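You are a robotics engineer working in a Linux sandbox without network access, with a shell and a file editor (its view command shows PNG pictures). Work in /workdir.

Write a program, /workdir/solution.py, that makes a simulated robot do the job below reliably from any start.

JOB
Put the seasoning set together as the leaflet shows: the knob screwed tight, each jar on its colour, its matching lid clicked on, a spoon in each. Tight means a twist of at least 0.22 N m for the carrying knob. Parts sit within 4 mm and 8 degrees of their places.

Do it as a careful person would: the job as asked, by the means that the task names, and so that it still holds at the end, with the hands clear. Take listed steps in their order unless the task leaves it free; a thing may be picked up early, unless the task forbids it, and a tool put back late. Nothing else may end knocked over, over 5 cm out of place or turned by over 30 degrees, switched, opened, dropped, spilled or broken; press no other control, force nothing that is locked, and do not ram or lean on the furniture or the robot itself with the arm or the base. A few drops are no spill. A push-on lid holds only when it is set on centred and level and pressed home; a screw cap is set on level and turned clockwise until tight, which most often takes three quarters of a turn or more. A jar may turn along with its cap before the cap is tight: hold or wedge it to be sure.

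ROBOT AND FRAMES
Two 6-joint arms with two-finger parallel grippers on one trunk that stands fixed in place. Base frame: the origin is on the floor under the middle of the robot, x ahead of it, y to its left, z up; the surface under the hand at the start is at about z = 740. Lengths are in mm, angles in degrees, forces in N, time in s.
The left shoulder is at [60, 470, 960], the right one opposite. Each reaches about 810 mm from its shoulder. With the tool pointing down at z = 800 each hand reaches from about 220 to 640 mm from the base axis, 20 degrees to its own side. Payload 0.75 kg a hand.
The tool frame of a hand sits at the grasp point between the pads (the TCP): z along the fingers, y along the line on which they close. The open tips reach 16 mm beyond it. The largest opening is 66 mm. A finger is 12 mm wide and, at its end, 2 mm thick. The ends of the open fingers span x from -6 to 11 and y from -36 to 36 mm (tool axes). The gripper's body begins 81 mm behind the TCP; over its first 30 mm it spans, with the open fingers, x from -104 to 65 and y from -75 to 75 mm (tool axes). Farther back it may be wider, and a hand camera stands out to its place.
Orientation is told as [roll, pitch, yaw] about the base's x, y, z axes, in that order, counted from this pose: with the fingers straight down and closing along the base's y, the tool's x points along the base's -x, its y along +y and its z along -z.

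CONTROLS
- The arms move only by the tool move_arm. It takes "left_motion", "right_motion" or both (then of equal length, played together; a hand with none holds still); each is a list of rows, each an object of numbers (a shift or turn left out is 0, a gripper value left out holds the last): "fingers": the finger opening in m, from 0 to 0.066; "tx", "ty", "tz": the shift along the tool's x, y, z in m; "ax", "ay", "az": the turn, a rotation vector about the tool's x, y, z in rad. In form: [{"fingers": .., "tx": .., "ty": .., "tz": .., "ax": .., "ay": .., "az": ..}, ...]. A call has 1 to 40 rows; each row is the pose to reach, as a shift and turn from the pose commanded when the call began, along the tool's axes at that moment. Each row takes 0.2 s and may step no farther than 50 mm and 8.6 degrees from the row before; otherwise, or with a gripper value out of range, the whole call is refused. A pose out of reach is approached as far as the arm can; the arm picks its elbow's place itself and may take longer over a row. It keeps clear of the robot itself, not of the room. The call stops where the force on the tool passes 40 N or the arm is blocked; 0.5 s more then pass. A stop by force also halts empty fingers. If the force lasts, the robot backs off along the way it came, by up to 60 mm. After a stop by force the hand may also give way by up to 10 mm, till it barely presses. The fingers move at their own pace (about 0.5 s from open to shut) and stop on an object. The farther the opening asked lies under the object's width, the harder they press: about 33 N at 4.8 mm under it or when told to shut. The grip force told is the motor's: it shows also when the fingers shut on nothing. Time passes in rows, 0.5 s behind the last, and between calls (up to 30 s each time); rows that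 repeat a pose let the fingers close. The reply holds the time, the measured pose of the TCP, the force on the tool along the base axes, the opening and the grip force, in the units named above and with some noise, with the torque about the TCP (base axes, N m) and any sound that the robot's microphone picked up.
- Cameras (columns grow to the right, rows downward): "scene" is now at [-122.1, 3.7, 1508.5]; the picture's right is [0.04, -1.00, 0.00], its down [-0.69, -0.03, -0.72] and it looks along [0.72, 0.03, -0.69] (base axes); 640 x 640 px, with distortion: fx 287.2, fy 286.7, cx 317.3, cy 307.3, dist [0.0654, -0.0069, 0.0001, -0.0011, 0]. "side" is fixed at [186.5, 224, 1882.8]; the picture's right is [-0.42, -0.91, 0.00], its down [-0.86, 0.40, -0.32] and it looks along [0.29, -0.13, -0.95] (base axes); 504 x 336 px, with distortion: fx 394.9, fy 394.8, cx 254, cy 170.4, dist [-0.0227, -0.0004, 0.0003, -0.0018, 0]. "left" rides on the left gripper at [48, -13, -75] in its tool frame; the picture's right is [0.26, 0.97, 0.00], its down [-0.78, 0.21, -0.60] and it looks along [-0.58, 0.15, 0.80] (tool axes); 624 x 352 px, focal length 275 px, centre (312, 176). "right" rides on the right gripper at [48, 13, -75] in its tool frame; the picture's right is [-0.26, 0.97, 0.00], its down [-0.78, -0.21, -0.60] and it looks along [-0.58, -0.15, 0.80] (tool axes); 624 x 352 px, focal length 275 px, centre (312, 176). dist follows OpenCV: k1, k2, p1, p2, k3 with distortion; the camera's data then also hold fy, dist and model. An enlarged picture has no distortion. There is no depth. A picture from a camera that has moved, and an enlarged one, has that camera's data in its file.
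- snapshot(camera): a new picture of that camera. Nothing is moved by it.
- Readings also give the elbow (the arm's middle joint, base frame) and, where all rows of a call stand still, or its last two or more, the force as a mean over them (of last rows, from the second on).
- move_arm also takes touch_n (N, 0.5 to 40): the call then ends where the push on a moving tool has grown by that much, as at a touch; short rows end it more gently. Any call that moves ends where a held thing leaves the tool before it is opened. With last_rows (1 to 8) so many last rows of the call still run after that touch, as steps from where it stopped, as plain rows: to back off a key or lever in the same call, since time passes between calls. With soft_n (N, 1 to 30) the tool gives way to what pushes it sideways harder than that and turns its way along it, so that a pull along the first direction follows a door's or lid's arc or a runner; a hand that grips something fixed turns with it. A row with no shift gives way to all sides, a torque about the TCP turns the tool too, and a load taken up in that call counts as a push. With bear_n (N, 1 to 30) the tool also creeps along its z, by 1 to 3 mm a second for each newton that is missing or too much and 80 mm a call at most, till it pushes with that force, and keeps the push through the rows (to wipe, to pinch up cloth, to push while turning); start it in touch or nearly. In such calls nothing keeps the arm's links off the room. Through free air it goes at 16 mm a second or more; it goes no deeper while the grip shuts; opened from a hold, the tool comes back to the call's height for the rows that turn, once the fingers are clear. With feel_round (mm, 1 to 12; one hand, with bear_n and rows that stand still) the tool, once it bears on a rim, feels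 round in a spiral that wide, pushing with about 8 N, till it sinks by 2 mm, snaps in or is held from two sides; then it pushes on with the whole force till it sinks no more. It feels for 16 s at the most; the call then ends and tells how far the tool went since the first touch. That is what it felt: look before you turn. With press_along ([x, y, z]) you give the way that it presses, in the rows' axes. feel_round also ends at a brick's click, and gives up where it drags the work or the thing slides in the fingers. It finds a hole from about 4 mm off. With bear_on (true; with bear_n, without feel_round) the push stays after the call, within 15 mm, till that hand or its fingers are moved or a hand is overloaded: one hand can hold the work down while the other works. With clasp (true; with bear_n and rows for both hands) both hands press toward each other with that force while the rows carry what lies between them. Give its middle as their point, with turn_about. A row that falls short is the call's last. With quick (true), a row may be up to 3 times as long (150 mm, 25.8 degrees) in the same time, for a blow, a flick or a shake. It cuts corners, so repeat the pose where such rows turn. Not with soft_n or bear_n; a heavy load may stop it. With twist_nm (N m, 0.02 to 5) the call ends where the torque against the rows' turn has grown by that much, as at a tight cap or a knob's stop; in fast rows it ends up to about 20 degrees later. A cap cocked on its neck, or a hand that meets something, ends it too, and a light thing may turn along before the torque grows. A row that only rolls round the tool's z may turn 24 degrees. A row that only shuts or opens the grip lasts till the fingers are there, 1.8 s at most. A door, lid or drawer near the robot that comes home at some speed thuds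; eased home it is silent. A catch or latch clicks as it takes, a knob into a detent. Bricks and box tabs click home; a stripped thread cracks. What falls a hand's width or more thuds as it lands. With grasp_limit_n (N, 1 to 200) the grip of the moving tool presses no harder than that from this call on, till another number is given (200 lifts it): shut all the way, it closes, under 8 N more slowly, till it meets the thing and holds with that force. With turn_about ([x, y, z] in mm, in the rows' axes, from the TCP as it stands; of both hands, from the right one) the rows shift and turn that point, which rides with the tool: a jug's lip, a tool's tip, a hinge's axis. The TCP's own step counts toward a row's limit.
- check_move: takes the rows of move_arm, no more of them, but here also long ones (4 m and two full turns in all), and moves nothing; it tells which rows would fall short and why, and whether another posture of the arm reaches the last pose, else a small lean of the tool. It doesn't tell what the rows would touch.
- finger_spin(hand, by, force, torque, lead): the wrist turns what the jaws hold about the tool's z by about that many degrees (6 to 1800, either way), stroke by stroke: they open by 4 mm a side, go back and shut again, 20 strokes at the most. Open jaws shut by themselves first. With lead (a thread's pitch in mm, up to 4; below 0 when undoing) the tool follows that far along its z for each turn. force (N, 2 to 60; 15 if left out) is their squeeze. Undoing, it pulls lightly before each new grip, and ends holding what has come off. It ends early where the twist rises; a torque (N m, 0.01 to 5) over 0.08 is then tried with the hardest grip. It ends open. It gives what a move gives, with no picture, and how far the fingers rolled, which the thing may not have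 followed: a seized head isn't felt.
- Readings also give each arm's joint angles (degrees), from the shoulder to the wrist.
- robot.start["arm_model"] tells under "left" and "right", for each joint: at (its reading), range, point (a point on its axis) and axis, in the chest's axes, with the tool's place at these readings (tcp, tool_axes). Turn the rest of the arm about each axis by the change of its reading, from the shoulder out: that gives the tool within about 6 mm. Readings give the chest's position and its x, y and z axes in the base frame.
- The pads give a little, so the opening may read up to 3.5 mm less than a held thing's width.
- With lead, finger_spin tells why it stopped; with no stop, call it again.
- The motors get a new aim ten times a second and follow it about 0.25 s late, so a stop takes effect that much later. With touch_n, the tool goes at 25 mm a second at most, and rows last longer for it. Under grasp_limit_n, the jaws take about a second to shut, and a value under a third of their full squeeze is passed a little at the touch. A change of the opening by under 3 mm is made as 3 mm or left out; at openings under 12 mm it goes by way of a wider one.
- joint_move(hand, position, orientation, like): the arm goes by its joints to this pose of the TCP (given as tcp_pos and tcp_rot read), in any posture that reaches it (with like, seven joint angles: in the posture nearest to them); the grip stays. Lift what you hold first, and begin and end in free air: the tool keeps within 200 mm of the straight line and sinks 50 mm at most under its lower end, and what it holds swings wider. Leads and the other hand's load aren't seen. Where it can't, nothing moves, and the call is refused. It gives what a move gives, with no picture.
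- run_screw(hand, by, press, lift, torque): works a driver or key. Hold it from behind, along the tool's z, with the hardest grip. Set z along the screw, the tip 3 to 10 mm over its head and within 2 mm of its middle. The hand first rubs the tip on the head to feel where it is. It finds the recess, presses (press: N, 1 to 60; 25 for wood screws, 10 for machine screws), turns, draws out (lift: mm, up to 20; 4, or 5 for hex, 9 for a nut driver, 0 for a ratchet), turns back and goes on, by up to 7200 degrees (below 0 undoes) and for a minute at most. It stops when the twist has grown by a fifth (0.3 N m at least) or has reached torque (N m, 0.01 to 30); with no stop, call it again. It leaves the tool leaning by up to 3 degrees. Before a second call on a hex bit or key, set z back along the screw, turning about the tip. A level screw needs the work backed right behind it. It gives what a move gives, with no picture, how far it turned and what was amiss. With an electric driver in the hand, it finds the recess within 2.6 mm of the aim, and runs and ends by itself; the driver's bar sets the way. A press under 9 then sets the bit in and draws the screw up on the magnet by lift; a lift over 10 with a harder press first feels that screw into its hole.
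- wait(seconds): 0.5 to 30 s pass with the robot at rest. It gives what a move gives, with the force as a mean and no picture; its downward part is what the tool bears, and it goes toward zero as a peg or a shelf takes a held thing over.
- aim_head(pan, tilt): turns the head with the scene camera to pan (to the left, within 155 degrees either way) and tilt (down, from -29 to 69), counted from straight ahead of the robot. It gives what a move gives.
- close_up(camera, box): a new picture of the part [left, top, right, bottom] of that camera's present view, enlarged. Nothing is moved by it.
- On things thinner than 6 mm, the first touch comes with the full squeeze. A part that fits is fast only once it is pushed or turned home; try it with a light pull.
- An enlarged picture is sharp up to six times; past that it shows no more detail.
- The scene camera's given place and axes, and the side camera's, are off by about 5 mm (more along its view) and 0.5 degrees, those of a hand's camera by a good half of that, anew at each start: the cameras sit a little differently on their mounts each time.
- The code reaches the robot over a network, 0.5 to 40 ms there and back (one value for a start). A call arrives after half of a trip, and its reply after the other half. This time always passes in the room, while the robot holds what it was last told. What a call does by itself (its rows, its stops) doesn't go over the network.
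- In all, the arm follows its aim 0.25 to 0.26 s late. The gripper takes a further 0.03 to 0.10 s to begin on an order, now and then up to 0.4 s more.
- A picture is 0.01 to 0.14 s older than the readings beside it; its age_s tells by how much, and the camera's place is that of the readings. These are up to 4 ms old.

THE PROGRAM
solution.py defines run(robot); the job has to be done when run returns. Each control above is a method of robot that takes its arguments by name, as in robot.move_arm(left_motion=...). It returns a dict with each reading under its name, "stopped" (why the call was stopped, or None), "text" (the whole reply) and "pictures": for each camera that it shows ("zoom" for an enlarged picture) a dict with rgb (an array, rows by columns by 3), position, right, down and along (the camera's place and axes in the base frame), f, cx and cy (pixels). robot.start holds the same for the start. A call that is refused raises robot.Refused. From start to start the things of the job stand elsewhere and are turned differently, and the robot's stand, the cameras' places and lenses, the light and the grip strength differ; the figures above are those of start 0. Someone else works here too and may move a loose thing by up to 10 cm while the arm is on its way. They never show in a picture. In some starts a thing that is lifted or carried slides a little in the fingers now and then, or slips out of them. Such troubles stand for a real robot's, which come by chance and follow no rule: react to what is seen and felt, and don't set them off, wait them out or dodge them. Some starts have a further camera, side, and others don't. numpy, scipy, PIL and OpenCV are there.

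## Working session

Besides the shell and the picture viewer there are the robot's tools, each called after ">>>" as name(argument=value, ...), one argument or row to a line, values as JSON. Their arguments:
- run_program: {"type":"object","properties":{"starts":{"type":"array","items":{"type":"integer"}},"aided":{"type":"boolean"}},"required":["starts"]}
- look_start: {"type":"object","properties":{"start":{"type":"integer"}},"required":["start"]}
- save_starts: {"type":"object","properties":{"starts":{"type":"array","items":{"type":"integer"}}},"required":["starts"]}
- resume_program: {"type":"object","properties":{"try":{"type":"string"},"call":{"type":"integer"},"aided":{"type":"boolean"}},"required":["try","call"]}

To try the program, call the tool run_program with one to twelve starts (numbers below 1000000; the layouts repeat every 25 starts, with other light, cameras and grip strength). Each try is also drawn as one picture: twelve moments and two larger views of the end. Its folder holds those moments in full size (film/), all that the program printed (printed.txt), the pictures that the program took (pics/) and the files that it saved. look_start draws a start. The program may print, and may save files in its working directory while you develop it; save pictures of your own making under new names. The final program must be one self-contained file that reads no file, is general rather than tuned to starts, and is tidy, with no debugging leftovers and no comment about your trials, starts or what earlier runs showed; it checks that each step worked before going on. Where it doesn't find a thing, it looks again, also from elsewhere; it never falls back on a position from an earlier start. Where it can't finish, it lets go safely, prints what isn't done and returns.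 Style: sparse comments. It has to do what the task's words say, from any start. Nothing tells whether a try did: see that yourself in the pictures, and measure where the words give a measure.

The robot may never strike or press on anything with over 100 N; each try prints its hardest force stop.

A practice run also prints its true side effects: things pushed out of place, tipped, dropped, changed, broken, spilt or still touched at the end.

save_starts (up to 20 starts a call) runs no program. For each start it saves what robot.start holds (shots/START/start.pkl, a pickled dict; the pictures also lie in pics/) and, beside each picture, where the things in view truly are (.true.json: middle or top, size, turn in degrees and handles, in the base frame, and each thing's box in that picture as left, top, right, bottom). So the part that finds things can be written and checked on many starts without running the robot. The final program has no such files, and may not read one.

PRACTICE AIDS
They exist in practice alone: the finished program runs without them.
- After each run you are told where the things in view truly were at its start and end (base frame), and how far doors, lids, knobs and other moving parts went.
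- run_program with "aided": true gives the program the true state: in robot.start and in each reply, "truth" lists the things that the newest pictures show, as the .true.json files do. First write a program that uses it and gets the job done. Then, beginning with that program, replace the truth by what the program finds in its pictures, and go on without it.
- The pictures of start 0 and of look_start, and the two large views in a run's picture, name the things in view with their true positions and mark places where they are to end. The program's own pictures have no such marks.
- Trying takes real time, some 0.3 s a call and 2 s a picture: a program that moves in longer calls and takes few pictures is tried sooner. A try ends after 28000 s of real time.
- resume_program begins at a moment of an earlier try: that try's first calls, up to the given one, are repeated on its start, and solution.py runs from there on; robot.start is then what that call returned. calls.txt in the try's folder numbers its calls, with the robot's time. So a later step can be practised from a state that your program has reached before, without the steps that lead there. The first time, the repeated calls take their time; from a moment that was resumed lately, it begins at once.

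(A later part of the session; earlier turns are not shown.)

```bash
cd /workdir && cat src/70_hands.py
```

```text
# ---------------------------------------------------------------- picking and placing

STEEP = (0, 10, 20, 28, -10, -20, -30)
TILTS = STEEP + (36, 42, 46, 49, 52, -42, -49)
UNDER = tuple(range(90, 271, 10))
ASKEW = tuple(sign * tilt for tilt in range(46, 157, 5) for sign in (1, -1))
SPOON_GRIPS = {'stem': ASKEW, 'cornered stem': ASKEW, 'spoon': ASKEW}
Goal = collections.namedtuple('Goal', 'poses costs hovers')
Plan = collections.namedtuple('Plan', 'cost arm grip grasp')


def grasps(grip, tilts):
    """Tool poses in a part's frame, by tilt from its axis and by turn about it. The guard's hub holds in eight turns."""
    height, depth = GRIPS[grip][:2]
    R = rot(2, TURNS[3::6] if grip == 'guard' else TURNS) @ rot(1, 180 - np.asarray(tilts, float)[:, None])
    return pose(UP * height - R @ (0 if grip == 'knob' else 3, 0, 16 - depth), R)


def opening(grip, share=1.0):
    return min(GRIPS[grip][2] + share * GRIPS[grip][3], WIDE)


def crowding(clearance):
    return np.interp(clearance, (-5, 0, 2, 4, 8, 12, 18, 26), (np.inf, 40, 12, 5, 2, 0.8, 0.3, 0))


def corners(thing):
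    return apply(thing.world, list(itertools.product(*zip(thing.shape.lo, thing.shape.hi))))


class Hands(Eyes):
    """What the two arms do with single things."""

    reserved = np.zeros(CELLS, bool)

    def rate(self, arm, poses, width, relief, via=(), load=0.0):
        """The cost of each pose: infinite if it, or one on the way to it, is out of reach or blocked."""
        cost = np.full(poses.shape[:-2], np.inf)
        able = np.all([arm.reaches(T) for T in (poses, *via)], 0)
        if able.any():
            cost[able] = crowding(relief.clearance(arm.outline(poses[able], width, False)))
            cost[able] += sum(strain(arm.ik(T[able]), load) for T in (poses, *via)) / 1.5
        return cost

    def rate_take(self, arm, thing, grip, G, relief):
        T = thing.world @ G
        cost = self.rate(arm, T, opening(grip), relief, [shifted(T, 30 * UP)], WEIGHTS.get(grip, 0))
        cost += 2 * ~arm.reaches(backed(T, 70)) + 5 * (grip == 'spoon' and not thing.upright) + 6 * (grip == 'cornered stem')
        return cost + (np.arccos(np.clip(-T[..., 2, 2], -1, 1)) / DEG / 30) ** 2 + (T[..., 2, 1] / 0.25) ** 2

    def rate_put(self, arm, goal, grip, G, relief):
        G = G[..., None, :, :]
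        cost = self.rate(arm, goal.poses @ G, opening(grip, 0.6), relief, [goal.hovers @ G], WEIGHTS.get(grip, 0))
        return goal.costs + cost + (np.maximum(62 - arm.ik(goal.hovers @ G)[..., 2], 0) / 8) ** 2

    def around(self, thing):
        """What is in the way of taking a thing; after some failures the fingers may brush it."""
        return Relief(cv2.erode(self.heights([thing]), None, iterations=min(self.failures // 2, 2)))

    def plan(self, thing, goal, arms, grips):
        """The best arm and grasp for bringing a thing to the goal, if there is any."""
        relief, best = self.around(thing), None
        for arm, (grip, tilts) in itertools.product(arms, grips.items()):
            G = grasps(grip, tilts)
            cost = self.varied(self.rate_take(arm, thing, grip, G, relief))
            keep = np.isfinite(cost) & (cost.argsort(1).argsort(1) < max(2, 500 // len(goal.poses) if goal else 1))
            keep &= cost < cost.min() + 15
            G, cost = G[keep], cost[keep]
            if len(G) and goal:
                cost += self.rate_put(arm, goal, grip, G, relief).min(1)
            if len(G) and cost.min() < (best.cost if best else np.inf):
                best = Plan(cost.min(), arm, grip, G[np.argmin(cost)])
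        return best

    def choose(self, arm, goal):
        """Which of the goal's poses suits the thing as it is held."""
        cost = self.rate_put(arm, goal, arm.hold, inv(arm.held.T), self.relief())
        if not np.isfinite(cost.min()):
            raise Mishap(f'there is no room to put the {arm.held.name} down')
        return np.argmin(cost)

    def room(self, without):
        """For each cell, the distance to the nearest obstacle or to the table's edge."""
        free = (self.heights(without) == 0) & ~self.reserved & (grown(1 - self.surface, 4) == 0)
        return cv2.distanceTransform(np.uint8(free), cv2.DIST_L2, 5) * CELL

    def free_places(self, thing, arm, user):
        """Places on the table where one arm can put the thing so that the user can take it well."""
        spots, room = GRID[::4, ::4].reshape(-1, 3), self.room(self.group(thing))
        spare = room[cells(spots)] - (40 if thing.kind == 'spoon' else thing.shape.hi[0])
        cost = np.interp(spare, (8, 15, 25, 45), (np.inf, 6, 2.5, 0)) + 0.002 * norm(spots - thing.pos)
        cost += (np.maximum(user.radial(spots) - 490, 0) / 60) ** 2 + (np.maximum(300 - spots[:, 0], 0) / 40) ** 2
        cost += (np.maximum(arm.radial(spots) - 600, 0) / 50) ** 2 + (np.maximum(300 - user.radial(spots), 0) / 30) ** 2
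        cost[(arm.radial(spots) > 700) | (norm(spots - thing.pos) < 30 * (thing.parent is None))] = np.inf
        stances = thing.stances()[1][::2] if thing.kind == 'spoon' else flat(0, 0, TURNS[::2], 0)
        poses, costs = [], []
        for _ in range(6):
            i = np.argmin(cost)
            poses += list(shifted(stances, spots[i]))
            costs += [cost[i]] * len(stances)
            cost[norm(spots - spots[i]) < 45] = np.inf
        poses = np.array(poses)
        spare = room[cells(apply(poses, thing.shape.cloud(10.0)))].min(1)
        return Goal(poses, costs + crowding(spare - 3), shifted(poses, 25 * UP))

    def sight(self, arm, thing, shift):
        """Measures a thing on the table, and its neighbours, from where the hand is."""
        view, last = arm.view(), thing.T
        outlines, _ = fit([(view, [thing], 2 * shift)], {thing: thing.resting(shift)}, self.things)
        self.note('sight ' + thing.name, view, outlines, (thing.T - last)[:3, 3].round(1))
        if support(outlines) < 0.42:
            thing.T = last
            if thing.kind != 'stand':
                self.lose(thing)
            raise Mishap(f'the {thing.name} is not where it was')
        for other in self.others(thing) if shift > 5 else ():
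            last = other.T
            if other.parent is None and norm(other.middle - thing.middle) < 70 + other.shape.radius:
                if refine([view], other, self.others(other), 5) < FOUND + 0.1:
                    other.T = last

    def play(self, arm, amount):
        """How the held thing may have moved between the fingers."""
        thing = arm.held
        basis = freedom((amount, 0.25, amount), (0.3, amount, 0.3 + amount / 4))
        return thing.unturned(adjoint(inv(thing.T) @ pose((3, 0, 10))) @ basis)

    def holds(self, arm):
        return abs(arm.width - GRIPS[arm.hold][2] + 1.2) < (2.4 if 'stem' in arm.hold else 3.5)

    def check_hold(self, arm):
        """Makes sure that the thing is still in the fingers, and sees whether it has slid."""
        thing, before = arm.held, arm.held.T.copy()
        if not self.holds(arm):
            raise Mishap(f'the {thing.name} is not in the hand')
        view = arm.view()
        outlines, _ = fit([(view, [thing], 9)], {thing: self.play(arm, 4)}, self.things)
        slid = to_twist(inv(before) @ thing.T)
        self.note('hold ' + thing.name, view, outlines, slid)
        if norm(slid[:3]) < 3 and norm(slid[3:]) < 3 * DEG:
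            thing.T = before
            fit([(view, [thing], 0)], {thing: self.play(arm, 0.8)}, self.things)

    def close_on(self, arm, thing, grip, G):
        """Goes the last stretch to the grasp and shuts the fingers."""
        arm.trim()
        T = thing.world @ G
        arm.move(T, 12)
        miss = (inv(arm.tool.T) @ T)[:3, 3]
        arm.grip(0)
        arm.hold = grip
        self.note('gripped', None, None, thing.name, arm.width, miss.round(1))
        if not self.holds(arm):
            arm.grip(opening(grip))
            arm.move(backed(T, 30), 15)
            thing.doubtful = True
            raise Mishap(f'the fingers missed the {thing.name}')
        return shifted(inv(G), miss * (1, 0, 1))

    def pull(self, arm, thing):
        """The freest way to slide a heavy thing in to where the shoulder can lift it."""
        turns, heights = np.arange(-40, 41, 10.0), self.heights(self.group(thing))
        inward = unit((arm.shoulder - thing.pos) * (1, 1, 0)) * max(arm.radial(thing.pos) - 625, 0)
        ways = rot(2, turns) @ inward / np.cos(turns * DEG)[:, None]
        room = cv2.distanceTransform(np.uint8(heights == 0), cv2.DIST_L2, 5) * CELL
        spare = np.minimum(room[cells(apply(thing.world, thing.shape.cloud(10.0)) + ways[:, None])], 12)
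        return ways[np.argmax(spare.min(1) + 10 * spare.mean(1) - np.abs(turns) / 20)]

    def pick(self, thing, plan):
        """Looks at the thing and lifts it as planned. Does nothing more if the look shows the plan to be poor."""
        _, arm, grip, G = plan
        self.park(arm.other)
        before = self.rate_take(arm, thing, grip, G, self.around(thing))
        self.look_at(arm, thing, np.array([shifted(backed(thing.world @ G, back), UP * rise)
                                           for rise in (0, 25, 50, 80) for back in (70, 100, 130, 40, 10)]))
        self.sight(arm, thing, 10)
        if self.rate_take(arm, thing, grip, G, self.around(thing)) > before + 6:
            return False
        T = thing.world @ G
        self.travel(arm, backed(T, 35) if arm.reaches(backed(T, 35)) else shifted(T, 30 * UP), opening(grip))
        if 'stem' not in grip:
            self.sight(arm, thing, 3)
        thing.T = self.close_on(arm, thing, grip, G)
        thing.parent, arm.held, arm.load = arm.tool, thing, WEIGHTS.get(grip, 0)
        arm.lift(25, aside=self.pull(arm, thing) if grip == 'stand' else 0)
        self.check_hold(arm)
        return True

    def release(self, arm, parent=None):
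        thing, arm.load = arm.held, 0
        arm.rest()
        thing.attach(parent)
        arm.held = None
        arm.grip(opening(arm.hold, 0.6))

    def stand_off(self, arm, T):
        """A pose straight behind this one from which the hand can travel, clear of the other arm."""
        poses = np.array([backed(T, back) for back in range(70, 161, 30)])
        return poses[np.argmax(arm.other.gap(arm.outline(poses, WIDE)))]

    def plan_handover(self, giver, goal):
        """Where the giver should hold the thing out, and how the other hand should take it for the goal."""
        thing, taker, grip = giver.held, giver.other, giver.held.kind
        G = grasps(grip, (0,) if grip == 'knob' else TILTS if grip == 'spoon' else STEEP)[:, ::2].reshape(-1, 4, 4)
        giving = cKDTree(apply(inv(thing.T), gripper_points(opening(giver.hold, 0.6))))
        gap = giving.query(apply(G, gripper_points(opening(grip))))[0].min(1)
        cost = crowding(gap - 3) + (np.arccos(-G[:, 2, 2].clip(-1, 1)) / DEG / 25) ** 2
        G, cost = G[np.argsort(cost)[:60]], np.sort(cost)[:60]
        cost += self.rate_put(taker, goal, grip, G, self.relief()).min(1)
        grid = np.array(list(itertools.product(TURNS[::2], range(15, 100, 20), TURNS[::2])), float)
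        R = rot(2, grid[:, 0]) @ rot(1, 180 - grid[:, 1]) @ rot(2, grid[:, 2])
        offers = pose(np.array(list(itertools.product((340, 420), (-60, 0, 60), (1010, 1060))), float)[:, None], R).reshape(-1, 4, 4)
        offers = offers[giver.reaches(offers) & giver.reaches(backed(offers, 160))]

        def awkward(arm, T):
            return strain(arm.ik(T)) + 12 * np.maximum(arm.sign * T[..., 1, 2] + 0.3, 0)

        offers = offers[np.argsort(awkward(giver, offers))[:2500]]
        takes = (offers @ thing.T)[:, None] @ G
        cost = cost + awkward(giver, offers)[:, None] + awkward(taker, takes) + 4 * np.maximum(takes[..., 2, 2] + 0.3, 0)
        cost[~(taker.reaches(takes) & taker.reaches(backed(takes, 160)))] = np.inf
        i, k = np.unravel_index(np.argmin(self.varied(cost)), cost.shape)
        self.note('handover', None, None, thing.name, cost[i, k].round(1), offers[i][:3, 2:].T.round(2).tolist(), takes[i, k][:3, 2].round(2), G[k][:3, 2].round(2))
        if not np.isfinite(cost[i, k]):
            raise Mishap(f'the {thing.name} cannot be passed to the other hand')
        return offers[i], G[k]

    def hand_over(self, giver, goal):
        thing, taker = giver.held, giver.other
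        offer, G = self.plan_handover(giver, goal)
        self.travel(giver, offer)
        self.check_hold(giver)
        self.travel(taker, self.stand_off(taker, thing.world @ G), WIDE)
        for back, width in ((60, WIDE), (28, opening(thing.kind))):
            taker.move(backed(thing.world @ G, back), 15, width)
            view = taker.view()
            view.blockers = list(taker.fingers.values())
            outlines, _ = fit([(view, [thing, *giver.fingers.values()], back / 5)],
                              {giver.tool: freedom(back / 15, 0.7), thing: self.play(giver, 0.7)}, giver.body)
            self.note('take ' + thing.name, view, outlines, to_twist(inv(giver.fk(giver.q)) @ giver.tool.T))
        grasped = self.close_on(taker, thing, thing.kind, G)
        self.release(giver, taker.tool)
        thing.T, taker.held, taker.load = grasped, thing, WEIGHTS.get(thing.kind, 0)
        giver.move(self.stand_off(giver, giver.fk(giver.goal)), 20)
        self.park(giver)
        self.check_hold(taker)
        return taker

    def set_down(self, arm, goal):
        thing, target = arm.held, goal.poses[self.choose(arm, goal)]
        self.travel(arm, shifted(target @ inv(thing.T), 22 * UP))
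        self.check_hold(arm)
        arm.trim()
        arm.move(shifted(target @ inv(thing.T), -2 * UP), 8)
        self.release(arm)
        thing.T = shifted(target, (thing.pos - target[:3, 3]) * (1, 1, 0))
        arm.lift(25)

    def relocate(self, thing, user, depth=0):
        """Puts the thing where the user can take it easily, standing it up if it has fallen over."""
        for _ in range(3):
            self.make_sure_of(thing)
            goals = {arm: self.free_places(thing, arm, user) for arm in self.arms}
            grips = SPOON_GRIPS if thing.kind == 'spoon' else {thing.kind: TILTS}
            plans = [p for arm, goal in goals.items() if (p := self.plan(thing, goal, [arm], grips))]
            if not thing.upright and thing.kind != 'spoon' and (p := self.plan(thing, None, self.arms, {thing.kind + ' foot': UNDER})):
                plans.append(p._replace(cost=p.cost + 20))
            if not plans:
                break
            plan = min(plans, key=lambda p: p.cost)
            self.note('relocate', None, None, thing.name, plan.arm.side, plan.grip, round(plan.cost, 1))
            if self.pick(thing, plan):
                arm = plan.arm if plan.grip in grips else self.hand_over(plan.arm, goals[plan.arm.other])
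                return self.set_down(arm, goals[arm])
        near = [t for t in self.others(thing) if t.parent is None and t.kind not in PERIODS and norm(t.middle - thing.middle) < 130]
        if depth or not near or not self.failures:
            thing.doubtful = True
            raise Mishap(f'the {thing.name} cannot be taken where it is')
        other = min(near, key=lambda t: self.varied(norm(t.middle - thing.middle) / 10 - t.shape.hi[2] / 10))
        self.relocate(other, min(self.arms, key=lambda a: a.radial(other.pos)), 1)

    def make_sure_of(self, thing):
        self.locate(thing)
        if thing.doubtful and thing.kind not in PERIODS:
            self.examine(thing)

    def fetch(self, thing, goal, arms, tilts, limit=14):
        """Gets the thing into one of these hands, held so that it can go to the goal."""
        for moves in range(6):
            if self.holder(thing):
                return self.holder(thing)
            self.make_sure_of(thing)
            plan = self.plan(thing, goal, arms, {thing.kind: tilts})
            self.note('fetch', None, None, thing.name, plan and (plan.arm.side, round(float(plan.cost), 1), plan.grasp[:3, 2].round(2)))
            lying_spoon = thing.kind == 'spoon' and not thing.upright
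            if plan and plan.cost < limit + 8 * moves:
                self.pick(thing, plan)
            elif lying_spoon and (plan := self.plan(thing, None, [a.other for a in arms], SPOON_GRIPS)):
                self.note('for handover', None, None, plan.arm.side, plan.grip, round(float(plan.cost), 1), (thing.world @ plan.grasp)[:3, 2].round(2))
                if self.pick(thing, plan):
                    self.hand_over(plan.arm, goal)
            else:
                user = min(arms, key=lambda a: a.radial(thing.pos))
                self.relocate(thing, user.other if thing.kind == 'spoon' else user)
        raise Mishap(f'there is no good way to take the {thing.name}')
```

```bash
cd /workdir && cat src/80_job.py
```

```text
# ---------------------------------------------------------------- the job

# How high each part ends on what carries it, and how far above that it meets its opening.
LEVELS = {'short spacer': (PLATE_TOP, 132.5), 'guard': (PLATE_TOP + 22, 110.5), 'long spacer': (PLATE_TOP + 50, 82.5),
          'knob': (PLATE_TOP + 120, 12.5), 'jar': (SEAT_FLOOR, 32.8), 'lid': (60.7, 9.3), 'spoon': (-41, 55)}
SIDES = np.arange(0, 360, 90)
TIGHT, PRESSES = 0.43, (11, 7, 15)


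class Job(Hands):
    def __init__(self, robot):
        super().__init__(robot)
        self.stock = [Thing(kind) for kind in ('stand', 'rack', 'guard', 'peg board')]
        self.stock += [Thing(kind, None, colour) for kind in ('lid', 'jar') for colour in COLOURS]
        self.stock += [Thing(kind) for kind in ('knob', 'long spacer') + ('spoon',) * 4 + ('short spacer',)]
        self.parts = {thing.name: thing for thing in self.stock}
        self.spoons = [thing for thing in self.stock if thing.kind == 'spoon']
        self.stand, self.guard, self.seats = self.parts['stand'], self.parts['guard'], {}
        self.gathered = self.stationed = self.tight = False

    def look_round(self):
        """Finds the things afresh, calibrates the arms on them and maps what else is in the way."""
        self.park(*self.arms)
        self.things, self.missing, self.head = [], list(self.stock), None
        for thing in self.stock:
            thing.doubtful, thing.lost_at, thing.not_at = False, None, []
        view = self.overview()
        self.surface = table_top(view)
        self.take_stock(view)
        if self.stand not in self.things:
            raise Mishap('the stand is nowhere to be seen')
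        self.clutter = map_clutter(view, [], self.things)
        for arm in self.arms:
            arm.adjust(np.zeros(6))
            self.calibrate_camera(arm)
        views = self.calibrate_arms(self.stand, view)
        marks = {thing: thing.pos for thing in self.things if thing.kind in ('stand', 'guard')}
        view = self.survey()
        if any(norm(thing.pos - place) > 7 for thing, place in marks.items()):
            raise Mishap('things were moved meanwhile')
        for each in views:
            self.take_stock(each, FOUND + 0.08)
        self.missing = [t for t in self.missing if t.kind not in ('rack', 'peg board')]
        self.surface, self.clutter = table_top(view), map_clutter(view, views, self.things)
        self.read_seats(views + [view])

    def read_seats(self, views):
        """Tells which seat has which colour; what was seen before stands unless these views say otherwise."""
        disc = Shape().turned([(17, SEAT_FLOOR - 1), (17, SEAT_FLOOR + 1)]).core_and_halo()[0]
        shares = {(colour, seat): shown(views, colour, apply(self.stand.T, disc + (*seat, 0)))
                  + 0.08 * (self.seats.get(colour) == seat) for colour in COLOURS for seat in SEATS}
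        order = max(itertools.permutations(SEATS), key=lambda seats: sum(map(shares.get, zip(COLOURS, seats))))
        self.seats = dict(zip(COLOURS, order))

    def gather(self):
        """Hunts for the parts that are hidden from the head, and looks closer at doubtful ones."""
        for _ in range(2):
            if self.missing:
                self.hunt(list(self.missing), self.survey(), all)
            unfound = len(self.missing)
            for thing in [t for t in self.things if t.doubtful and t.kind not in PERIODS]:
                with contextlib.suppress(Mishap):
                    self.examine(thing)
            if len(self.missing) == unfound:
                break
        self.gathered = True

    def in_the_way(self, station, margin=32):
        loose = [t for t in self.things if t.kind not in PERIODS and t.parent is None]
        return [t for t in loose if np.abs(apply(inv(station) @ t.T, t.shape.cloud(7.0))[:, :2]).max(1).min()
                < 83 + min(margin, 17 if t.kind in ('spoon', 'short spacer') else 32)]

    def choose_station(self):
        """A place for the stand where the right hand reaches it from straight above, and the left one at a slant."""
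        self.reserved = np.zeros(CELLS, bool)
        room = self.room([t for t in self.things if t.kind not in PERIODS] + [self.stand])
        plate = self.stand.shape.cloud(10.0)

        def cost(T):
            reach = (max(self.right.radial(T[:3, 3]) - 495, 0) / 14) ** 2 + (max(self.left.radial(T[:3, 3]) - 660, 0) / 18) ** 2
            spare = room[cells(apply(T, plate))].min()
            return reach + np.interp(spare, (0, 6, 15, 30), (100, 6, 1, 0)) + 0.7 * len(self.in_the_way(T))

        return min((flat(x, y, heading(np.array([x, y, 0]) - self.right.shoulder) + turn) for turn in (0, 22, 45, 67)
                    for x in range(320, 470, 10) for y in range(-200, -10, 10)), key=cost)

    def bring_stand(self):
        """Clears a place within good reach and moves the stand there."""
        stand = self.stand
        if not self.holder(stand):
            self.locate(stand)
            self.station = self.choose_station()
        arm = min(self.arms, key=lambda a: max(a.radial(stand.pos), 730) + a.sign)
        pulled = shifted(stand.world, self.pull(arm, stand))
        self.reserved = np.any([np.abs(apply(inv(T), GRID)[..., :2]).max(-1) < 112 for T in (self.station, pulled)], 0)
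        self.note('station', None, None, self.station[:2, 3], [t.name for t in self.in_the_way(self.station)], (pulled - stand.world)[:2, 3])
        for thing in dict.fromkeys(self.in_the_way(self.station) + self.in_the_way(pulled, 3)):
            self.relocate(thing, self.left if thing.kind == 'spoon' else self.right)
        poses = self.station @ flat(0, 0, SIDES, 0)
        goal = Goal(poses, np.zeros(4), shifted(poses, 40 * UP))
        self.set_down(self.fetch(stand, goal, [arm], TILTS, np.inf), goal)
        self.reserved = np.abs(apply(inv(self.station), GRID)[..., :2]).max(-1) < 112
        self.read_seats([self.survey()])
        self.stationed = True

    def watch(self, arm, point):
        """Brings the idle arm's camera to look at a point from the side."""
        poses, cost = self.viewpoints(arm, point, 270, (35, 45, 55, 65))
        cameras = (poses @ arm.camera.T)[:, :3, 3]
        cost += 2 * np.abs(unit((point - cameras)[:, :2]) @ unit((point - arm.other.camera.pos)[:2])) - 3 * poses[:, 2, 2]
        if len(poses):
            self.travel(arm, poses[np.argmin(cost)], WIDE)
        return len(poses) > 0

    def built(self):
        return self.group(self.stand)

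    def level_stand(self):
        """Lays the stand's model flat again, and tells how it may have moved."""
        self.stand.T = flat(*self.stand.pos[:2], heading(self.stand.T[:3, 0]))
        free = {self.stand: freedom((4, 4, 1.5), (0.25, 0.25, 1.5))}
        if self.guard.parent is self.stand:
            free[self.guard] = freedom((0.2, 0.2, 0.1), (0.2, 0.2, 1))
        return free

    def measure(self, arm, place, watched):
        """Measures the held thing and its place together, by one camera or both."""
        thing, other = arm.held, arm.other
        views, free = [arm.view()], {**self.level_stand(), thing: self.play(arm, 1.0)}
        if place.parent is not self.stand:
            free[place.parent] = freedom((0.6, 0.6, 0.2), (0.3, 0.3, 0))
        if watched:
            views.append(other.view(np.vstack([corners(self.stand), corners(thing)])))
            free[other.tool] = freedom(3, 0.5)
        before = inv(place.world) @ thing.world  #!
        outlines, _ = fit([(v, bodies, 8) for v in views for bodies in (self.built(), [thing])], free, self.things)
        for v in views:  #!
            self.note('measure ' + thing.name, v, outlines, to_twist(inv(before) @ inv(place.world) @ thing.world))
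        if min(support([o for o in outlines if (o.body is thing) == held]) for held in (True, False)) < 0.35:
            raise Mishap(f'the {thing.name} or the stand does not look as it should')

    def lower(self, arm, place, height, pace, aside=(0, 0, 0)):
        """Brings the held thing to that height over its place."""
        arm.move(shifted(backed(place.world, -height), aside) @ inv(arm.held.T), pace)

    def work_in(self, arm, place, height, play):
        """Moves a thing that rests on a rim about, till it is within that play of its height; tells whether it is."""
        thing = arm.held
        aim = backed(place.world, -height) @ inv(thing.T)
        if thing.kind == 'knob':
            paths = [aim @ thing.T @ flat(0, 0, 20 * np.sin(np.pi * eased(9)), 0) @ inv(thing.T)]
        else:
            paths = [shifted(aim, rot(2, np.arange(k, k + 180, 22.5)) @ (1.2 + k / 240, 0, 0)) for k in range(0, 900, 180)]
        for k, path in enumerate(paths):
            if arm.miss(thing.T[:3, 3])[2] < play and (k or thing.kind != 'knob'):
                break
            arm.follow(arm.ik(path))
            self.note('work', None, None, arm.miss(thing.T[:3, 3]).round(1))
        return arm.miss(thing.T[:3, 3])[2] < play

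    def enter(self, arm, place, depth):
        """Lowers the held thing into the opening of its place; tries again where it catches."""
        thing, entry = arm.held, LEVELS[arm.held.kind][1]
        self.travel(arm, shifted(place.world, (entry + 28) * UP) @ inv(thing.T))
        self.check_hold(arm)
        watched = self.watch(arm.other, apply(place.world, (entry - 20) * UP))
        for aside in ((0, 0), (0, 0), (-2, 0), (2, 0), (0, 2), (0, -2)):
            aside = rot(2, arm.q[0]) @ (*aside, 0)
            self.measure(arm, place, watched)
            for height in (16, 10, 5):
                self.lower(arm, place, entry + height, 3, aside)
                self.note('stage', None, None, height, arm.miss(thing.T[:3, 3]).round(1))
                arm.trim(thing.T[:3, 3], 0.8 if height > 10 else 0.6)
                if height == 10:
                    self.measure(arm, place, watched)
            self.lower(arm, place, entry - 9, 1.2, aside)
            self.note('in', None, None, arm.miss(thing.T[:3, 3]).round(1))
            if self.work_in(arm, Frame(shifted(place.world, aside)), entry - 9, 9 - depth):
                return
            arm.lift(37, 12)
        raise Mishap(f'the {thing.name} does not go in')

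    def bring(self, thing, carrier, arms, tilts=STEEP, drops=(0,), depth=4):
        """Fetches a part and starts it into its place; returns the arm, the place and how far it may drop there."""
        level, entry = LEVELS[thing.kind]
        spot = rot(2, self.skew() / 2)[:2, :2] @ self.seats[thing.colour] if thing.kind == 'jar' else (0, 0)
        turn, drop = np.array(list(itertools.product(SIDES if thing is self.guard else TURNS, drops)), float).T
        places = flat(*spot, turn, level)
        poses = carrier.world @ places
        goal = Goal(shifted(poses, np.outer(drop, UP)), drop / 12, shifted(poses, (entry + 25) * UP))
        arm = self.fetch(thing, goal, arms, tilts)
        i = self.choose(arm, goal)
        place = Frame(places[i], carrier)
        self.enter(arm, place, depth)
        return arm, place, drop[i]

    def inspect(self, view, thing, shift=2.0, turn=2.0):
        """Measures a part on the stand; tells how well each body then agrees with the picture."""
        last = thing.T  #!
        free = {**self.level_stand(), thing: thing.unturned(freedom(shift, (2, 2, turn)))}
        outlines, _ = fit([(view, self.built(), 6), (view, [thing], 2 * shift)], free, self.things)
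        self.note('inspect ' + thing.name, view, outlines, to_twist(inv(last) @ thing.T))
        return {body: support([o for o in outlines if o.body is body]) for body in self.built()}

    def confirm(self, arm, thing, place):
        """Checks that the part sits in its place, from several sides if in doubt. If not, it counts as loose again."""
        for look in range(3):
            thing.T = place
            if look:
                self.look_at(arm, thing)
            seen = self.inspect(arm.view(), thing)[thing] > 0.42
            if seen and norm((thing.T - place)[:3, 3]) < 6.5 and angle_between(thing.T[:3, 2], UP) < 7:
                thing.T = pose(place[:3, 3], rot(2, heading(thing.T[:3, 0])))
                return
        if seen:
            thing.attach(None)
        else:
            self.lose(thing)
        raise Mishap(f'the {thing.name} is not in its place')

    def leave(self, arm, place):
        thing = arm.held
        self.release(arm, place.parent)
        thing.T = place.T
        arm.lift(55)
        self.confirm(arm, thing, place.T)

    def thread(self, thing):
        """Slides a spacer or the guard down the post."""
        arms, tilts = (self.arms, TILTS) if thing is self.guard else ([self.right], STEEP + (36,))
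        arm, place, drop = self.bring(thing, self.stand, arms, tilts, (0, 12, 24, 36, 48))
        self.lower(arm, place, drop + 10, 20)
        arm.trim(thing.T[:3, 3])
        self.lower(arm, place, drop - 1, 4)
        self.note('down', None, None, drop, arm.miss(thing.T[:3, 3]).round(1))
        self.leave(arm, place)

    def skew(self):
        return wrap(heading(self.guard.T[:3, 0]), 90)

    def measure_skew(self, arm):
        """Measures how the guard and the stand under it are turned, trying other turns where they look wrong."""
        view, stand, guard = arm.view(), self.stand, self.guard
        for part in (guard, stand):
            last, skew, results = stand.T, heading(guard.T[:3, 0]), []
            for turn in sorted(range(-42, 43, 7), key=abs):
                stand.T = last @ flat(0, 0, -turn * (part is stand), 0)
                guard.T = flat(0, 0, skew + turn, LEVELS['guard'][0])
                results.append((self.inspect(view, guard, 0.5, 3)[part], stand.T, guard.T))
                if results[-1][0] > 0.68:
                    break
            score, stand.T, guard.T = max(results, key=lambda r: r[0])
            guard.T = flat(0, 0, heading(guard.T[:3, 0]), LEVELS['guard'][0])
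            if score < 0.42:
                raise Mishap(f'the {part.name} does not look as it should')

    def square_guard(self):
        """Nudges the guard near a corner with shut fingers until its holes are over the seats."""
        arm, guard = self.right, self.guard
        for _ in range(4):
            if abs(self.skew()) < 1.2:
                return
            self.park(arm.other)
            way = np.sign(self.skew())
            beside, touch = (flat(0, 0, SIDES, 0) @ pose((x, -68 * way, 13), rot(2, 90 * way) @ TOOL_DOWN) for x in (96, 89))
            side = np.argmin(self.varied(self.rate(arm, guard.world @ beside, 0, self.relief([guard, self.stand]))))
            self.travel(arm, shifted(guard.world @ beside[side], 35 * UP), 0)
            self.measure_skew(arm)
            pivot, turn = guard.world, 0
            for T in (beside[side], touch[side]):
                arm.trim()
                arm.move(pivot @ T, 8)
            for _ in range(5):
                skew = self.skew()
                if skew * way < 0.6:
                    break
                arm.follow(arm.ik(pivot @ flat(0, 0, turn - skew * eased(abs(skew) / 1.2), 0) @ touch[side]))
                turn, guard.T = turn - skew, guard.T @ flat(0, 0, -skew, 0)
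                self.measure_skew(arm)
            arm.move(pivot @ flat(0, 0, turn, 0) @ beside[side], 8)
            arm.lift(50)
            self.measure_skew(arm)
        raise Mishap('the guard does not stay over the seats')

    def regrip_knob(self, knob, start=-160):
        """Turns the open hand back and shuts it centred on the knob; tells how far the knob has yet to go."""
        arm = self.right

        def grasp():
            return np.r_[arm.ik(pose(apply(knob.world, (0, 0, 32)), TOOL_DOWN))[:5], start]

        if not arm.synced or norm(arm.tool.pos - knob.middle) > 30:
            self.travel(arm, shifted(arm.fk(grasp()), 40 * UP), opening('knob', 0.8))
            arm.move(arm.fk(grasp()), 10)
        arm.roll(start, 22)
        view = arm.view()
        if self.track(view, self.stand, 20) < 0.45:
            raise Mishap('the stand does not look as it should')
        outlines, _ = fit([(view, self.built(), 0)], {**self.level_stand(), knob: freedom((0.2, 0.2, 1.5), (0.3, 0.3, 0))}, self.things)
        self.note('knob', view, outlines, knob.T[:3, 3].round(1), round(self.skew(), 1))
        for _ in range(2):
            arm.follow([grasp()])
            arm.trim()
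        arm.follow([grasp()])
        self.note('centred', None, None, arm.miss().round(1))
        arm.grip(0)
        arm.hold = 'knob'
        if not self.holds(arm):
            raise Mishap('the fingers missed the knob')
        return knob.T[2, 3] - LEVELS['knob'][0]

    def let_go_of_knob(self):
        arm = self.right
        arm.load = 0
        arm.rest()
        arm.grip(opening('knob', 0.8))

    def tighten(self):
        """Turns the snug knob on in small steps; tells the greatest twist that it took."""
        arm, twists = self.right, [0]
        while max(twists) < TIGHT and len(twists) < 16:
            arm.roll(arm.goal[5] + 4, 3)
            twists.append(arm.twist)
        self.note('twists', None, None, np.round(twists, 2), arm.miss().round(1), arm.width)
        return max(twists)

    def screw(self, knob):
        """Screws the knob down stroke by stroke, bearing on the stand so that it does not turn along."""
        arm, snug, tries = self.right, False, 0
        if knob.parent is not self.stand:
            self.square_guard()
            self.bring(knob, self.stand, [arm], (0,))
            self.release(arm, self.stand)
            knob.T = flat(0, 0, 0, knob.T[2, 3])
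        for _ in range(20):
            left = self.regrip_knob(knob)
            if abs(self.skew()) > (3 if snug else 2) and left < 2.6:
                self.let_go_of_knob()
                if left < 0.7:
                    self.regrip_knob(knob, 0)
                    arm.press(10)
                    arm.roll(-150, 9)
                    self.let_go_of_knob()
                self.square_guard()
                snug = False
                continue
            arm.press(PRESSES[tries % len(PRESSES)])
            if snug:
                twist = self.tighten()
                snug, self.tight = twist > 0.2, twist > max(TIGHT - 0.05 * tries, 0.28)
                tries += snug
            else:
                snug = arm.roll(160, 9 if left < 2 else 14, twist_nm=0.15)
            self.note('stroke', None, None, round(left, 1), round(arm.twist, 2), round(arm.q[5]), round(heading(self.stand.T[:3, 0]), 1), arm.miss().round(1))
            self.let_go_of_knob()
            if self.tight:
                arm.lift(40)
                self.track(arm.view(), self.stand, 20)
                return self.confirm(arm, knob, flat(0, 0, 0, LEVELS['knob'][0]))
        raise Mishap('the knob does not get tight')

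    def seat(self, jar):
        arm, place, _ = self.bring(jar, self.stand, [self.right])
        self.lower(arm, place, 9, 4)
        self.lower(arm, place, -2, 2)
        self.note('down', None, None, arm.miss(jar.T[:3, 3]).round(1))
        self.leave(arm, place)

    def cap(self, lid):
        """Sets the lid on its jar and presses harder and harder until it is heard to snap."""
        arm = self.right
        arm.clicked = False
        _, place, _ = self.bring(lid, self.parts[lid.colour + ' jar'], [arm], depth=3)
        for force in (6, 11, 16, 21, 26):
            stopped = arm.press(force)
            self.note('press', None, None, force, arm.miss(lid.T[:3, 3]).round(1), self.robot.last['right_ft_force'], arm.clicked)
            if arm.clicked:
                return self.leave(arm, place)
            if stopped:
                break
        arm.load = 0
        arm.rest()
        raise Mishap(f'the {lid.name} does not snap on')

    def add_spoon(self, lid):
        loose = self.locate(*[s for s in self.spoons if self.stand not in s.chain()])
        spoon = min(loose, key=lambda s: self.left.radial(s.pos))
        arm, place, _ = self.bring(spoon, lid, [self.right], TILTS)
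        self.lower(arm, place, 12, 8)
        arm.trim(apply(spoon.T, 50 * UP))
        self.lower(arm, place, 0, 3)
        self.note('down', None, None, arm.miss(spoon.T[:3, 3]).round(1))
        self.leave(arm, place)

    def review(self):
        """Looks the finished set over once more."""
        self.park(self.left)
        for spoon in [t for t in self.built() if t.kind == 'spoon']:
            self.look_at(self.right, spoon)
            self.confirm(self.right, spoon, spoon.T)

    def steps(self):
        """What is left to do, in the leaflet's order."""
        built, lids = self.built(), [self.parts[colour + ' lid'] for colour in COLOURS]
        stack = [self.parts[name] for name in ('short spacer', 'guard', 'long spacer')]
        jars = [self.parts[colour + ' jar'] for colour in COLOURS]
        return ([('finding the stand', self.look_round)] * (not self.seats)
                + [('finding the parts', self.gather)] * (not self.gathered)
                + [('moving the stand', self.bring_stand)] * (not self.stationed)
                + [(t.name, lambda t=t: self.thread(t)) for t in stack if t not in built]
                + [('knob', lambda: self.screw(self.parts['knob']))] * (not self.tight)
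                + [(t.name, lambda t=t: self.seat(t)) for t in jars if t not in built]
                + [(t.name, lambda t=t: self.cap(t)) for t in lids if t not in built]
                + [(f'spoon in the {t.colour} jar', lambda t=t: self.add_spoon(t)) for t in lids if len(self.group(t)) < 2])

    def recover(self):
        """Frees the hands after a mishap and looks at how things stand."""
        for arm in self.arms:
            if arm.held and not self.holds(arm):
                self.lose(arm.held)
                arm.held = None
            arm.load = WEIGHTS.get(arm.hold, 0) if arm.held else 0
            if arm.hold and not arm.held and 2 < arm.width < GRIPS[arm.hold][2] + 5:
                arm.grip(opening(arm.hold, 0.6))
        for arm in self.arms:
            if not arm.held and norm(arm.tool.pos - arm.other.tool.pos) < 130 and arm.tool.pos[2] > TABLE + 200:
                arm.move(self.stand_off(arm, arm.fk(arm.goal)), 20)
        for arm in self.arms:
            if arm.held:
                self.park(arm.other)
                goal = self.free_places(arm.held, arm, arm)
                if np.isfinite(goal.costs).any():
                    self.set_down(arm, goal)
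        if self.seats:
            self.survey()
        far = self.right.radial(self.stand.pos) > 540 or self.left.radial(self.stand.pos) > 720
        if self.seats and far and self.parts['long spacer'] not in self.built():
            self.stationed = False

    def assemble(self):
        """Works through the steps, trying each again after mishaps; tells whether all were done."""
        failures, upset = collections.Counter(), False
        while max(failures.values(), default=0) < 7:
            name, step = (self.steps() + [('the last check', self.review)])[0]
            self.failures = failures[name]
            try:
                if upset:
                    self.recover()
                else:
                    step()
                    self.passed(name)  #!
                    if step == self.review:
                        return True
                upset = False
            except Exception as mishap:
                self.failed(mishap)  #!
                print(f'Trouble with {name}: {mishap}.')
                failures[name] += 1
                upset = True
        return False

    def withdraw(self):
        """Puts down what is still held, and takes the hands away."""
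        for _ in range(3):
            with contextlib.suppress(Mishap, self.robot.Refused):
                if any(arm.held for arm in self.arms):
                    self.recover()
                return self.park(*self.arms)


def run(robot):
    job = Job(robot)
    done = job.assemble()
    job.withdraw()
    print('The set is assembled.' if done else f'Not done: {", ".join(n for n, _ in job.steps()) or "the last check"}.')
```

```bash
cd /workdir && ls work | head -100; cat work/build.py work/e12.py work/off.py; cat work/harness.py 2>/dev/null | head -150
```

```text
arm_err.pkl
arm_err.py
build.py
c_guard.png
c_jar.png
c_knob.png
c_lid.png
c_long.png
c_short.png
c_stand.png
cal_finger.py
cal_obj.py
calib.py
carve.py
det.py
det2.py
dev.py
e1.py
e10.py
e11.py
e12.py
e13.py
e14.py
e15.py
e16.py
e2.py
e3.py
e4.py
e5.py
e6.py
e7.py
e8.py
e9.py
fall.py
fall2.py
far.py
gm.py
harness.py
lib.py
m0.png
m1.png
m2.png
mont.py
mount.pkl
mv.py
off.py
seen.py
sol_a.py
sp.py
sub.py
sv.py
t.png
t1.png
things_0.pkl
things_1.pkl
things_10.pkl
things_11.pkl
things_12.pkl
things_13.pkl
things_14.pkl
things_2.pkl
things_3.pkl
things_4.pkl
things_5.pkl
things_6.pkl
things_7.pkl
things_8.pkl
things_9.pkl
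tile.py
x_lib.py
import sys,glob,re
s=''.join(open(f).read() for f in sorted(glob.glob('/workdir/src/*.py')))
if len(sys.argv)>1: s+='\n'+open('/workdir/work/harness.py').read()+'\n'+open(sys.argv[1]).read()
else: s=''.join(l for l in s.splitlines(True) if not l.rstrip().endswith('#!') and not l.lstrip().startswith('self.note('))
open('/workdir/solution.py','w').write(s.rstrip()+'\n');compile(s,'solution.py','exec')
def experiment(robot):
    job=Job(Counted(robot));done=job.assemble();job.withdraw();print('done' if done else [n for n,_ in job.steps()],f'real {time.time()-T0:.0f}')
import glob,os
os.makedirs('/tmp/off',exist_ok=True);os.chdir('/tmp/off')
exec(''.join(open(f).read() for f in sorted(glob.glob('/workdir/src/*.py')))+open('/workdir/work/harness.py').read())
class NoRobot: start={}
def load(run,tag): return restore(NoRobot(),f'/workdir/runs/{run}/cp_{tag}.pkl')
def save(n,im): cv2.imwrite(n,im[...,::-1])
exec(open('/workdir/work/fall.py').read().split("def patch")[1].join(['def patch','']))
def picture(run,n):
    f=[f for f in glob.glob(f'/workdir/runs/{run}/pics/{n:03d}_*.json') if 'true' not in f][0]
    D=json.load(open(f));D['rgb']=cv2.imread([x for x in glob.glob(f[:-4]+'*') if not x.endswith('json')][0])[...,::-1];D['name']=f.split('_')[-1][:-5];return D
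def hand_view(job,run,n):
    D=picture(run,n);arm=job.left if D['name']=='left' else job.right
    arm.locate(camera_pose(D)@inv(arm.mount));return arm.view_from(arm.tool.T,D)
def head_view(job,run,n):
    return View(mosaic([picture(run,n+k) for k in range(len(job.tiles))]),job.head,[TRUNK])

def _locate(self,reading):
    self.q = self.ik(reading, 605.9) + self.offset;self.tool.T = self.fk(self.q)
Arm.locate=_locate
# ---- development harness
import sys, os, pickle, time, traceback, json
np.set_printoptions(precision=2, suppress=True, linewidth=200)
class Counted:
    def __init__(s, robot, n=0): s._r=robot; s.n=n; s.last=robot.start; s.truth=robot.start.get('truth'); s.secs=0
    def __getattr__(s, k):
        v=getattr(s._r,k)
        if k in('start','Refused') or not callable(v): return v
        def f(**a):
            s.n+=1; t=time.time()
            try: r=v(**a)
            finally: s.secs+=time.time()-t
            if 'left_tcp_pos' in r: s.last=r
            if k=='snapshot' and s.n<3: log(k,list(r))
            if r.get('truth') is not None: s.truth=r['truth']
            if r.get('stopped'):
                log(f'[{s.n}] STOP',r['stopped'])
                if 'torque grew' not in r['stopped']: print(f'[{s.n}] STOP',r['stopped'][:90])
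            if r.get('heard'):
                log(f'[{s.n}] SOUND',r['heard'])
                if r['heard']!='snap': print(f'[{s.n}] SOUND',r['heard'])
            return r
        return f
MOVES=[]
_send=Arm.send
def send_(self,aims,width=None,**o):
    r=_send(self,aims,width,**o)
    if norm((self.aim_for(self.q)-aims[-1])[:3,3])>25 and not r['stopped']: print('FAR',self.robot.n,self.side,(self.aim_for(self.q)-aims[-1])[:3,3].round(),self.q.round(),r['text'][:r['text'].find('t: ')][:200])
    MOVES.append(dict(n=self.robot.n,side=self.side,goal=self.goal.copy(),q=self.q.copy(),way=self.way.copy(),bias=self.bias.copy(),rows=len(aims),F=r[self.side+'_ft_force'],M=r[self.side+'_ft_torque'],w=self.width,held=self.held and self.held.kind,t=r['t'],miss=self.tool.T[:3,3]-self.fk(self.goal)[:3,3]))
    return r
Arm.send=send_
QUIET=set()
def note_(self,tag,view,outlines,*extra):
    n=self.robot.n;sup=[]
    if view is not None:
        im=np.ascontiguousarray(view.rgb[...,::-1])
        for o in outlines:
            if o.view is not view: continue
            o.place(); sup.append(round(o.support(),2))
            for p in o.uv[::2]:
                q=p*16
                if np.abs(q).max()<1e6: cv2.circle(im,(int(q[0]),int(q[1])),12,(0,255,0),-1,cv2.LINE_AA,4)
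        cv2.putText(im,f'{n} {tag}',(5,im.shape[0]-8),0,.7,(0,0,255),2)
        note_.k=getattr(note_,'k',0)+1
        if im.shape[1]<1000: cv2.imwrite(f'n{n:04d}_{note_.k%10}.jpg',im)
    tr=[t for t in self.robot.truth or [] if 'base' in t['name']]
    if tr:
        now=np.r_[tr[0]['centre'][:2],tr[0]['yaw']]
        if np.abs(now-getattr(note_,'stand',0)).max()>1.5: note_.stand=now;log('   true stand',now,'est',self.stand.pos[:2].round(1))
    log(f'[{n}]',tag,*sup,*[np.round(e/[1,1,1,DEG,DEG,DEG],1) if isinstance(e,np.ndarray) and e.shape==(6,) else e for e in extra])
def log(*a):
    with open('log.txt','a') as f: print(*a,file=f)
Eyes.note=note_
def _named():
    d={('g',k):v for k,v in globals().items() if isinstance(v,(type,Shape)) or k=='TRUNK'}
    d.update({('s',k):v for k,v in SHAPES.items()});d.update({('f',k):v for k,v in FINGERS.items()});return d
def checkpoint(job,tag):
    ids={id(v):k for k,v in _named().items()};ids[id(job.robot)]=('r',0)
    class P(pickle.Pickler):
        def persistent_id(s,o): return ids.get(id(o))
    with open(f'cp_{tag}.pkl','wb') as f: P(f).dump((job.robot.n,job))
    save_map(job,tag)
    log(f'== {tag} call {job.robot.n} t={job.robot.last["t"]} real={time.time()-T0:.0f} incalls={job.robot.secs:.0f}')
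def save_map(job,tag):
    h=job.heights();cl=np.maximum(job.clutter,SURROUNDINGS)
    im=np.dstack([job.surface*110+60*job.reserved,np.clip((h-cl)*1.2+70*(h>cl),0,255),np.clip(cl*.8+50*(cl>0),0,255)]).astype(np.uint8)
    cv2.imwrite(f'map_{tag}.png',im[::-1,::-1])
def restore(robot,path):
    r=Counted(robot);names=_named();names[('r',0)]=r
    class U(pickle.Unpickler):
        def persistent_load(s,k): return names[tuple(k)]
    r.n,job=U(open(path,'rb')).load()
    for t in job.spoons+list(job.parts.values()): t.__dict__.pop("looks",0);t.__dict__.setdefault("lost_at",None);t.not_at=[x for x in t.__dict__.get("not_at",[]) if len(x)==2];t.__dict__.setdefault('not_at',[]);t.__dict__.setdefault('doubtful',False)
    job.wanted=();job.__dict__.setdefault('failures',0);job.__dict__.setdefault('random',np.random.default_rng(0))
    job.guard=job.parts['guard']
    for a in job.arms:
        a.clicked=False
        if robot.start: a.read(robot.start)
    return job
T0=time.time()
def run(robot):
    try: experiment(robot)
    except Exception: print(' <'.join(f'{f.name}:{f.lineno}' for f in traceback.extract_tb(sys.exc_info()[2])[::-1]),repr(sys.exc_info()[1]))
    finally: pickle.dump(MOVES,open('moves.pkl','wb'))
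def truth(job,*names):
    job.robot.snapshot(camera='scene')
    print([(t['name'][:8],*map(int,t['centre']),t['yaw'],t.get('tilt')) for t in job.robot.truth if any(n in t['name'] for n in names)])
def brief(r):
    t=r['text'];return t[:t.find('left_tcp_pos')][:600].replace('\n',' ')

Job.passed=lambda job,name: checkpoint(job,name.replace('spoon in the','spoon').replace(' ','_'))
def failed_(job,m):
    log('** FAILED',repr(m))
    if not isinstance(m,Mishap): print(' <'.join(f'{f.name}:{f.lineno}' for f in traceback.extract_tb(m.__traceback__)[::-1]))
Job.failed=failed_
_recover=Job.recover
def recover_(job):
    log('** recover');recover_.k=getattr(recover_,'k',0)+1;checkpoint(job,f'rec{recover_.k}');print(f'  [{job.robot.n}]',end=' ');_recover(job)
Job.recover=recover_
BASES={0: [511, -15], 1: [535, -47], 2: [524, 28], 3: [470, 38], 4: [480, -90], 5: [563, -3], 6: [386, 18], 7: [541, -167], 8: [534, -43], 9: [629, -101], 10: [547, -180], 11: [508, 53], 12: [567, -78], 13: [529, -70], 14: [504, -57]}
def layout(robot):
    t=[t for t in robot.start['truth'] if 'base' in t['name']][0]['centre']
    return min(BASES,key=lambda s:abs(BASES[s][0]-t[0])+abs(BASES[s][1]-t[1]))
def until(job,name):
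    steps=job.steps
    class Done(Exception): pass
    def st():
        r=steps()
        if r[0][0]==name: raise Done
        return r
    job.__class__.steps_=job.__class__.steps
    Job.steps=lambda self: st()
    try: job.assemble()
    except Done: pass
    finally: Job.steps=Job.steps_
def true_of(job,name):
    job.robot.snapshot(camera='scene')
    return [(*map(round,t['centre']),t['yaw'],t.get('tilt')) for t in job.robot.truth if name in t['name']]
```

```bash
cd /workdir && ls runs | tail -12; cat runs/036_start32/printed.txt | head -40; grep -n "FAILED\|STOP\|SOUND\|recover" runs/036_start32/log.txt
```

```text
033_start30
033_start34
033_start37
034_start30
035_start30
036_start28
036_start29
036_start31
036_start32
036_start33
036_start35
037_start31
Trouble with moving the stand: the red lid is not where it was.
  [68] Trouble with yellow jar: the yellow jar is not in the hand.
  [415] Trouble with green jar: the fingers missed the green jar.
  [465] [573] STOP stopped in row 3 (right hand): the force on the tool passed its limit at 40 N (the reading
Trouble with red lid: the red lid does not snap on.
  [574] done real 1309
45:** FAILED Mishap('the red lid is not where it was')
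46:** recover
168:[334] STOP stopped in row 28 (right hand): the torque grew by the amount asked; the commanded pose is now the measured one
204:** FAILED Mishap('the yellow jar is not in the hand')
205:** recover
232:** FAILED Mishap('the fingers missed the green jar')
233:** recover
296:[573] STOP stopped in row 3 (right hand): the force on the tool passed its limit at 40 N (the readings are from after the stop); the commanded pose is now the measured one
298:** FAILED Mishap('the red lid does not snap on')
299:** recover
316:[614] SOUND snap
334:[640] SOUND snap
352:[666] SOUND snap
371:[693] SOUND snap
```

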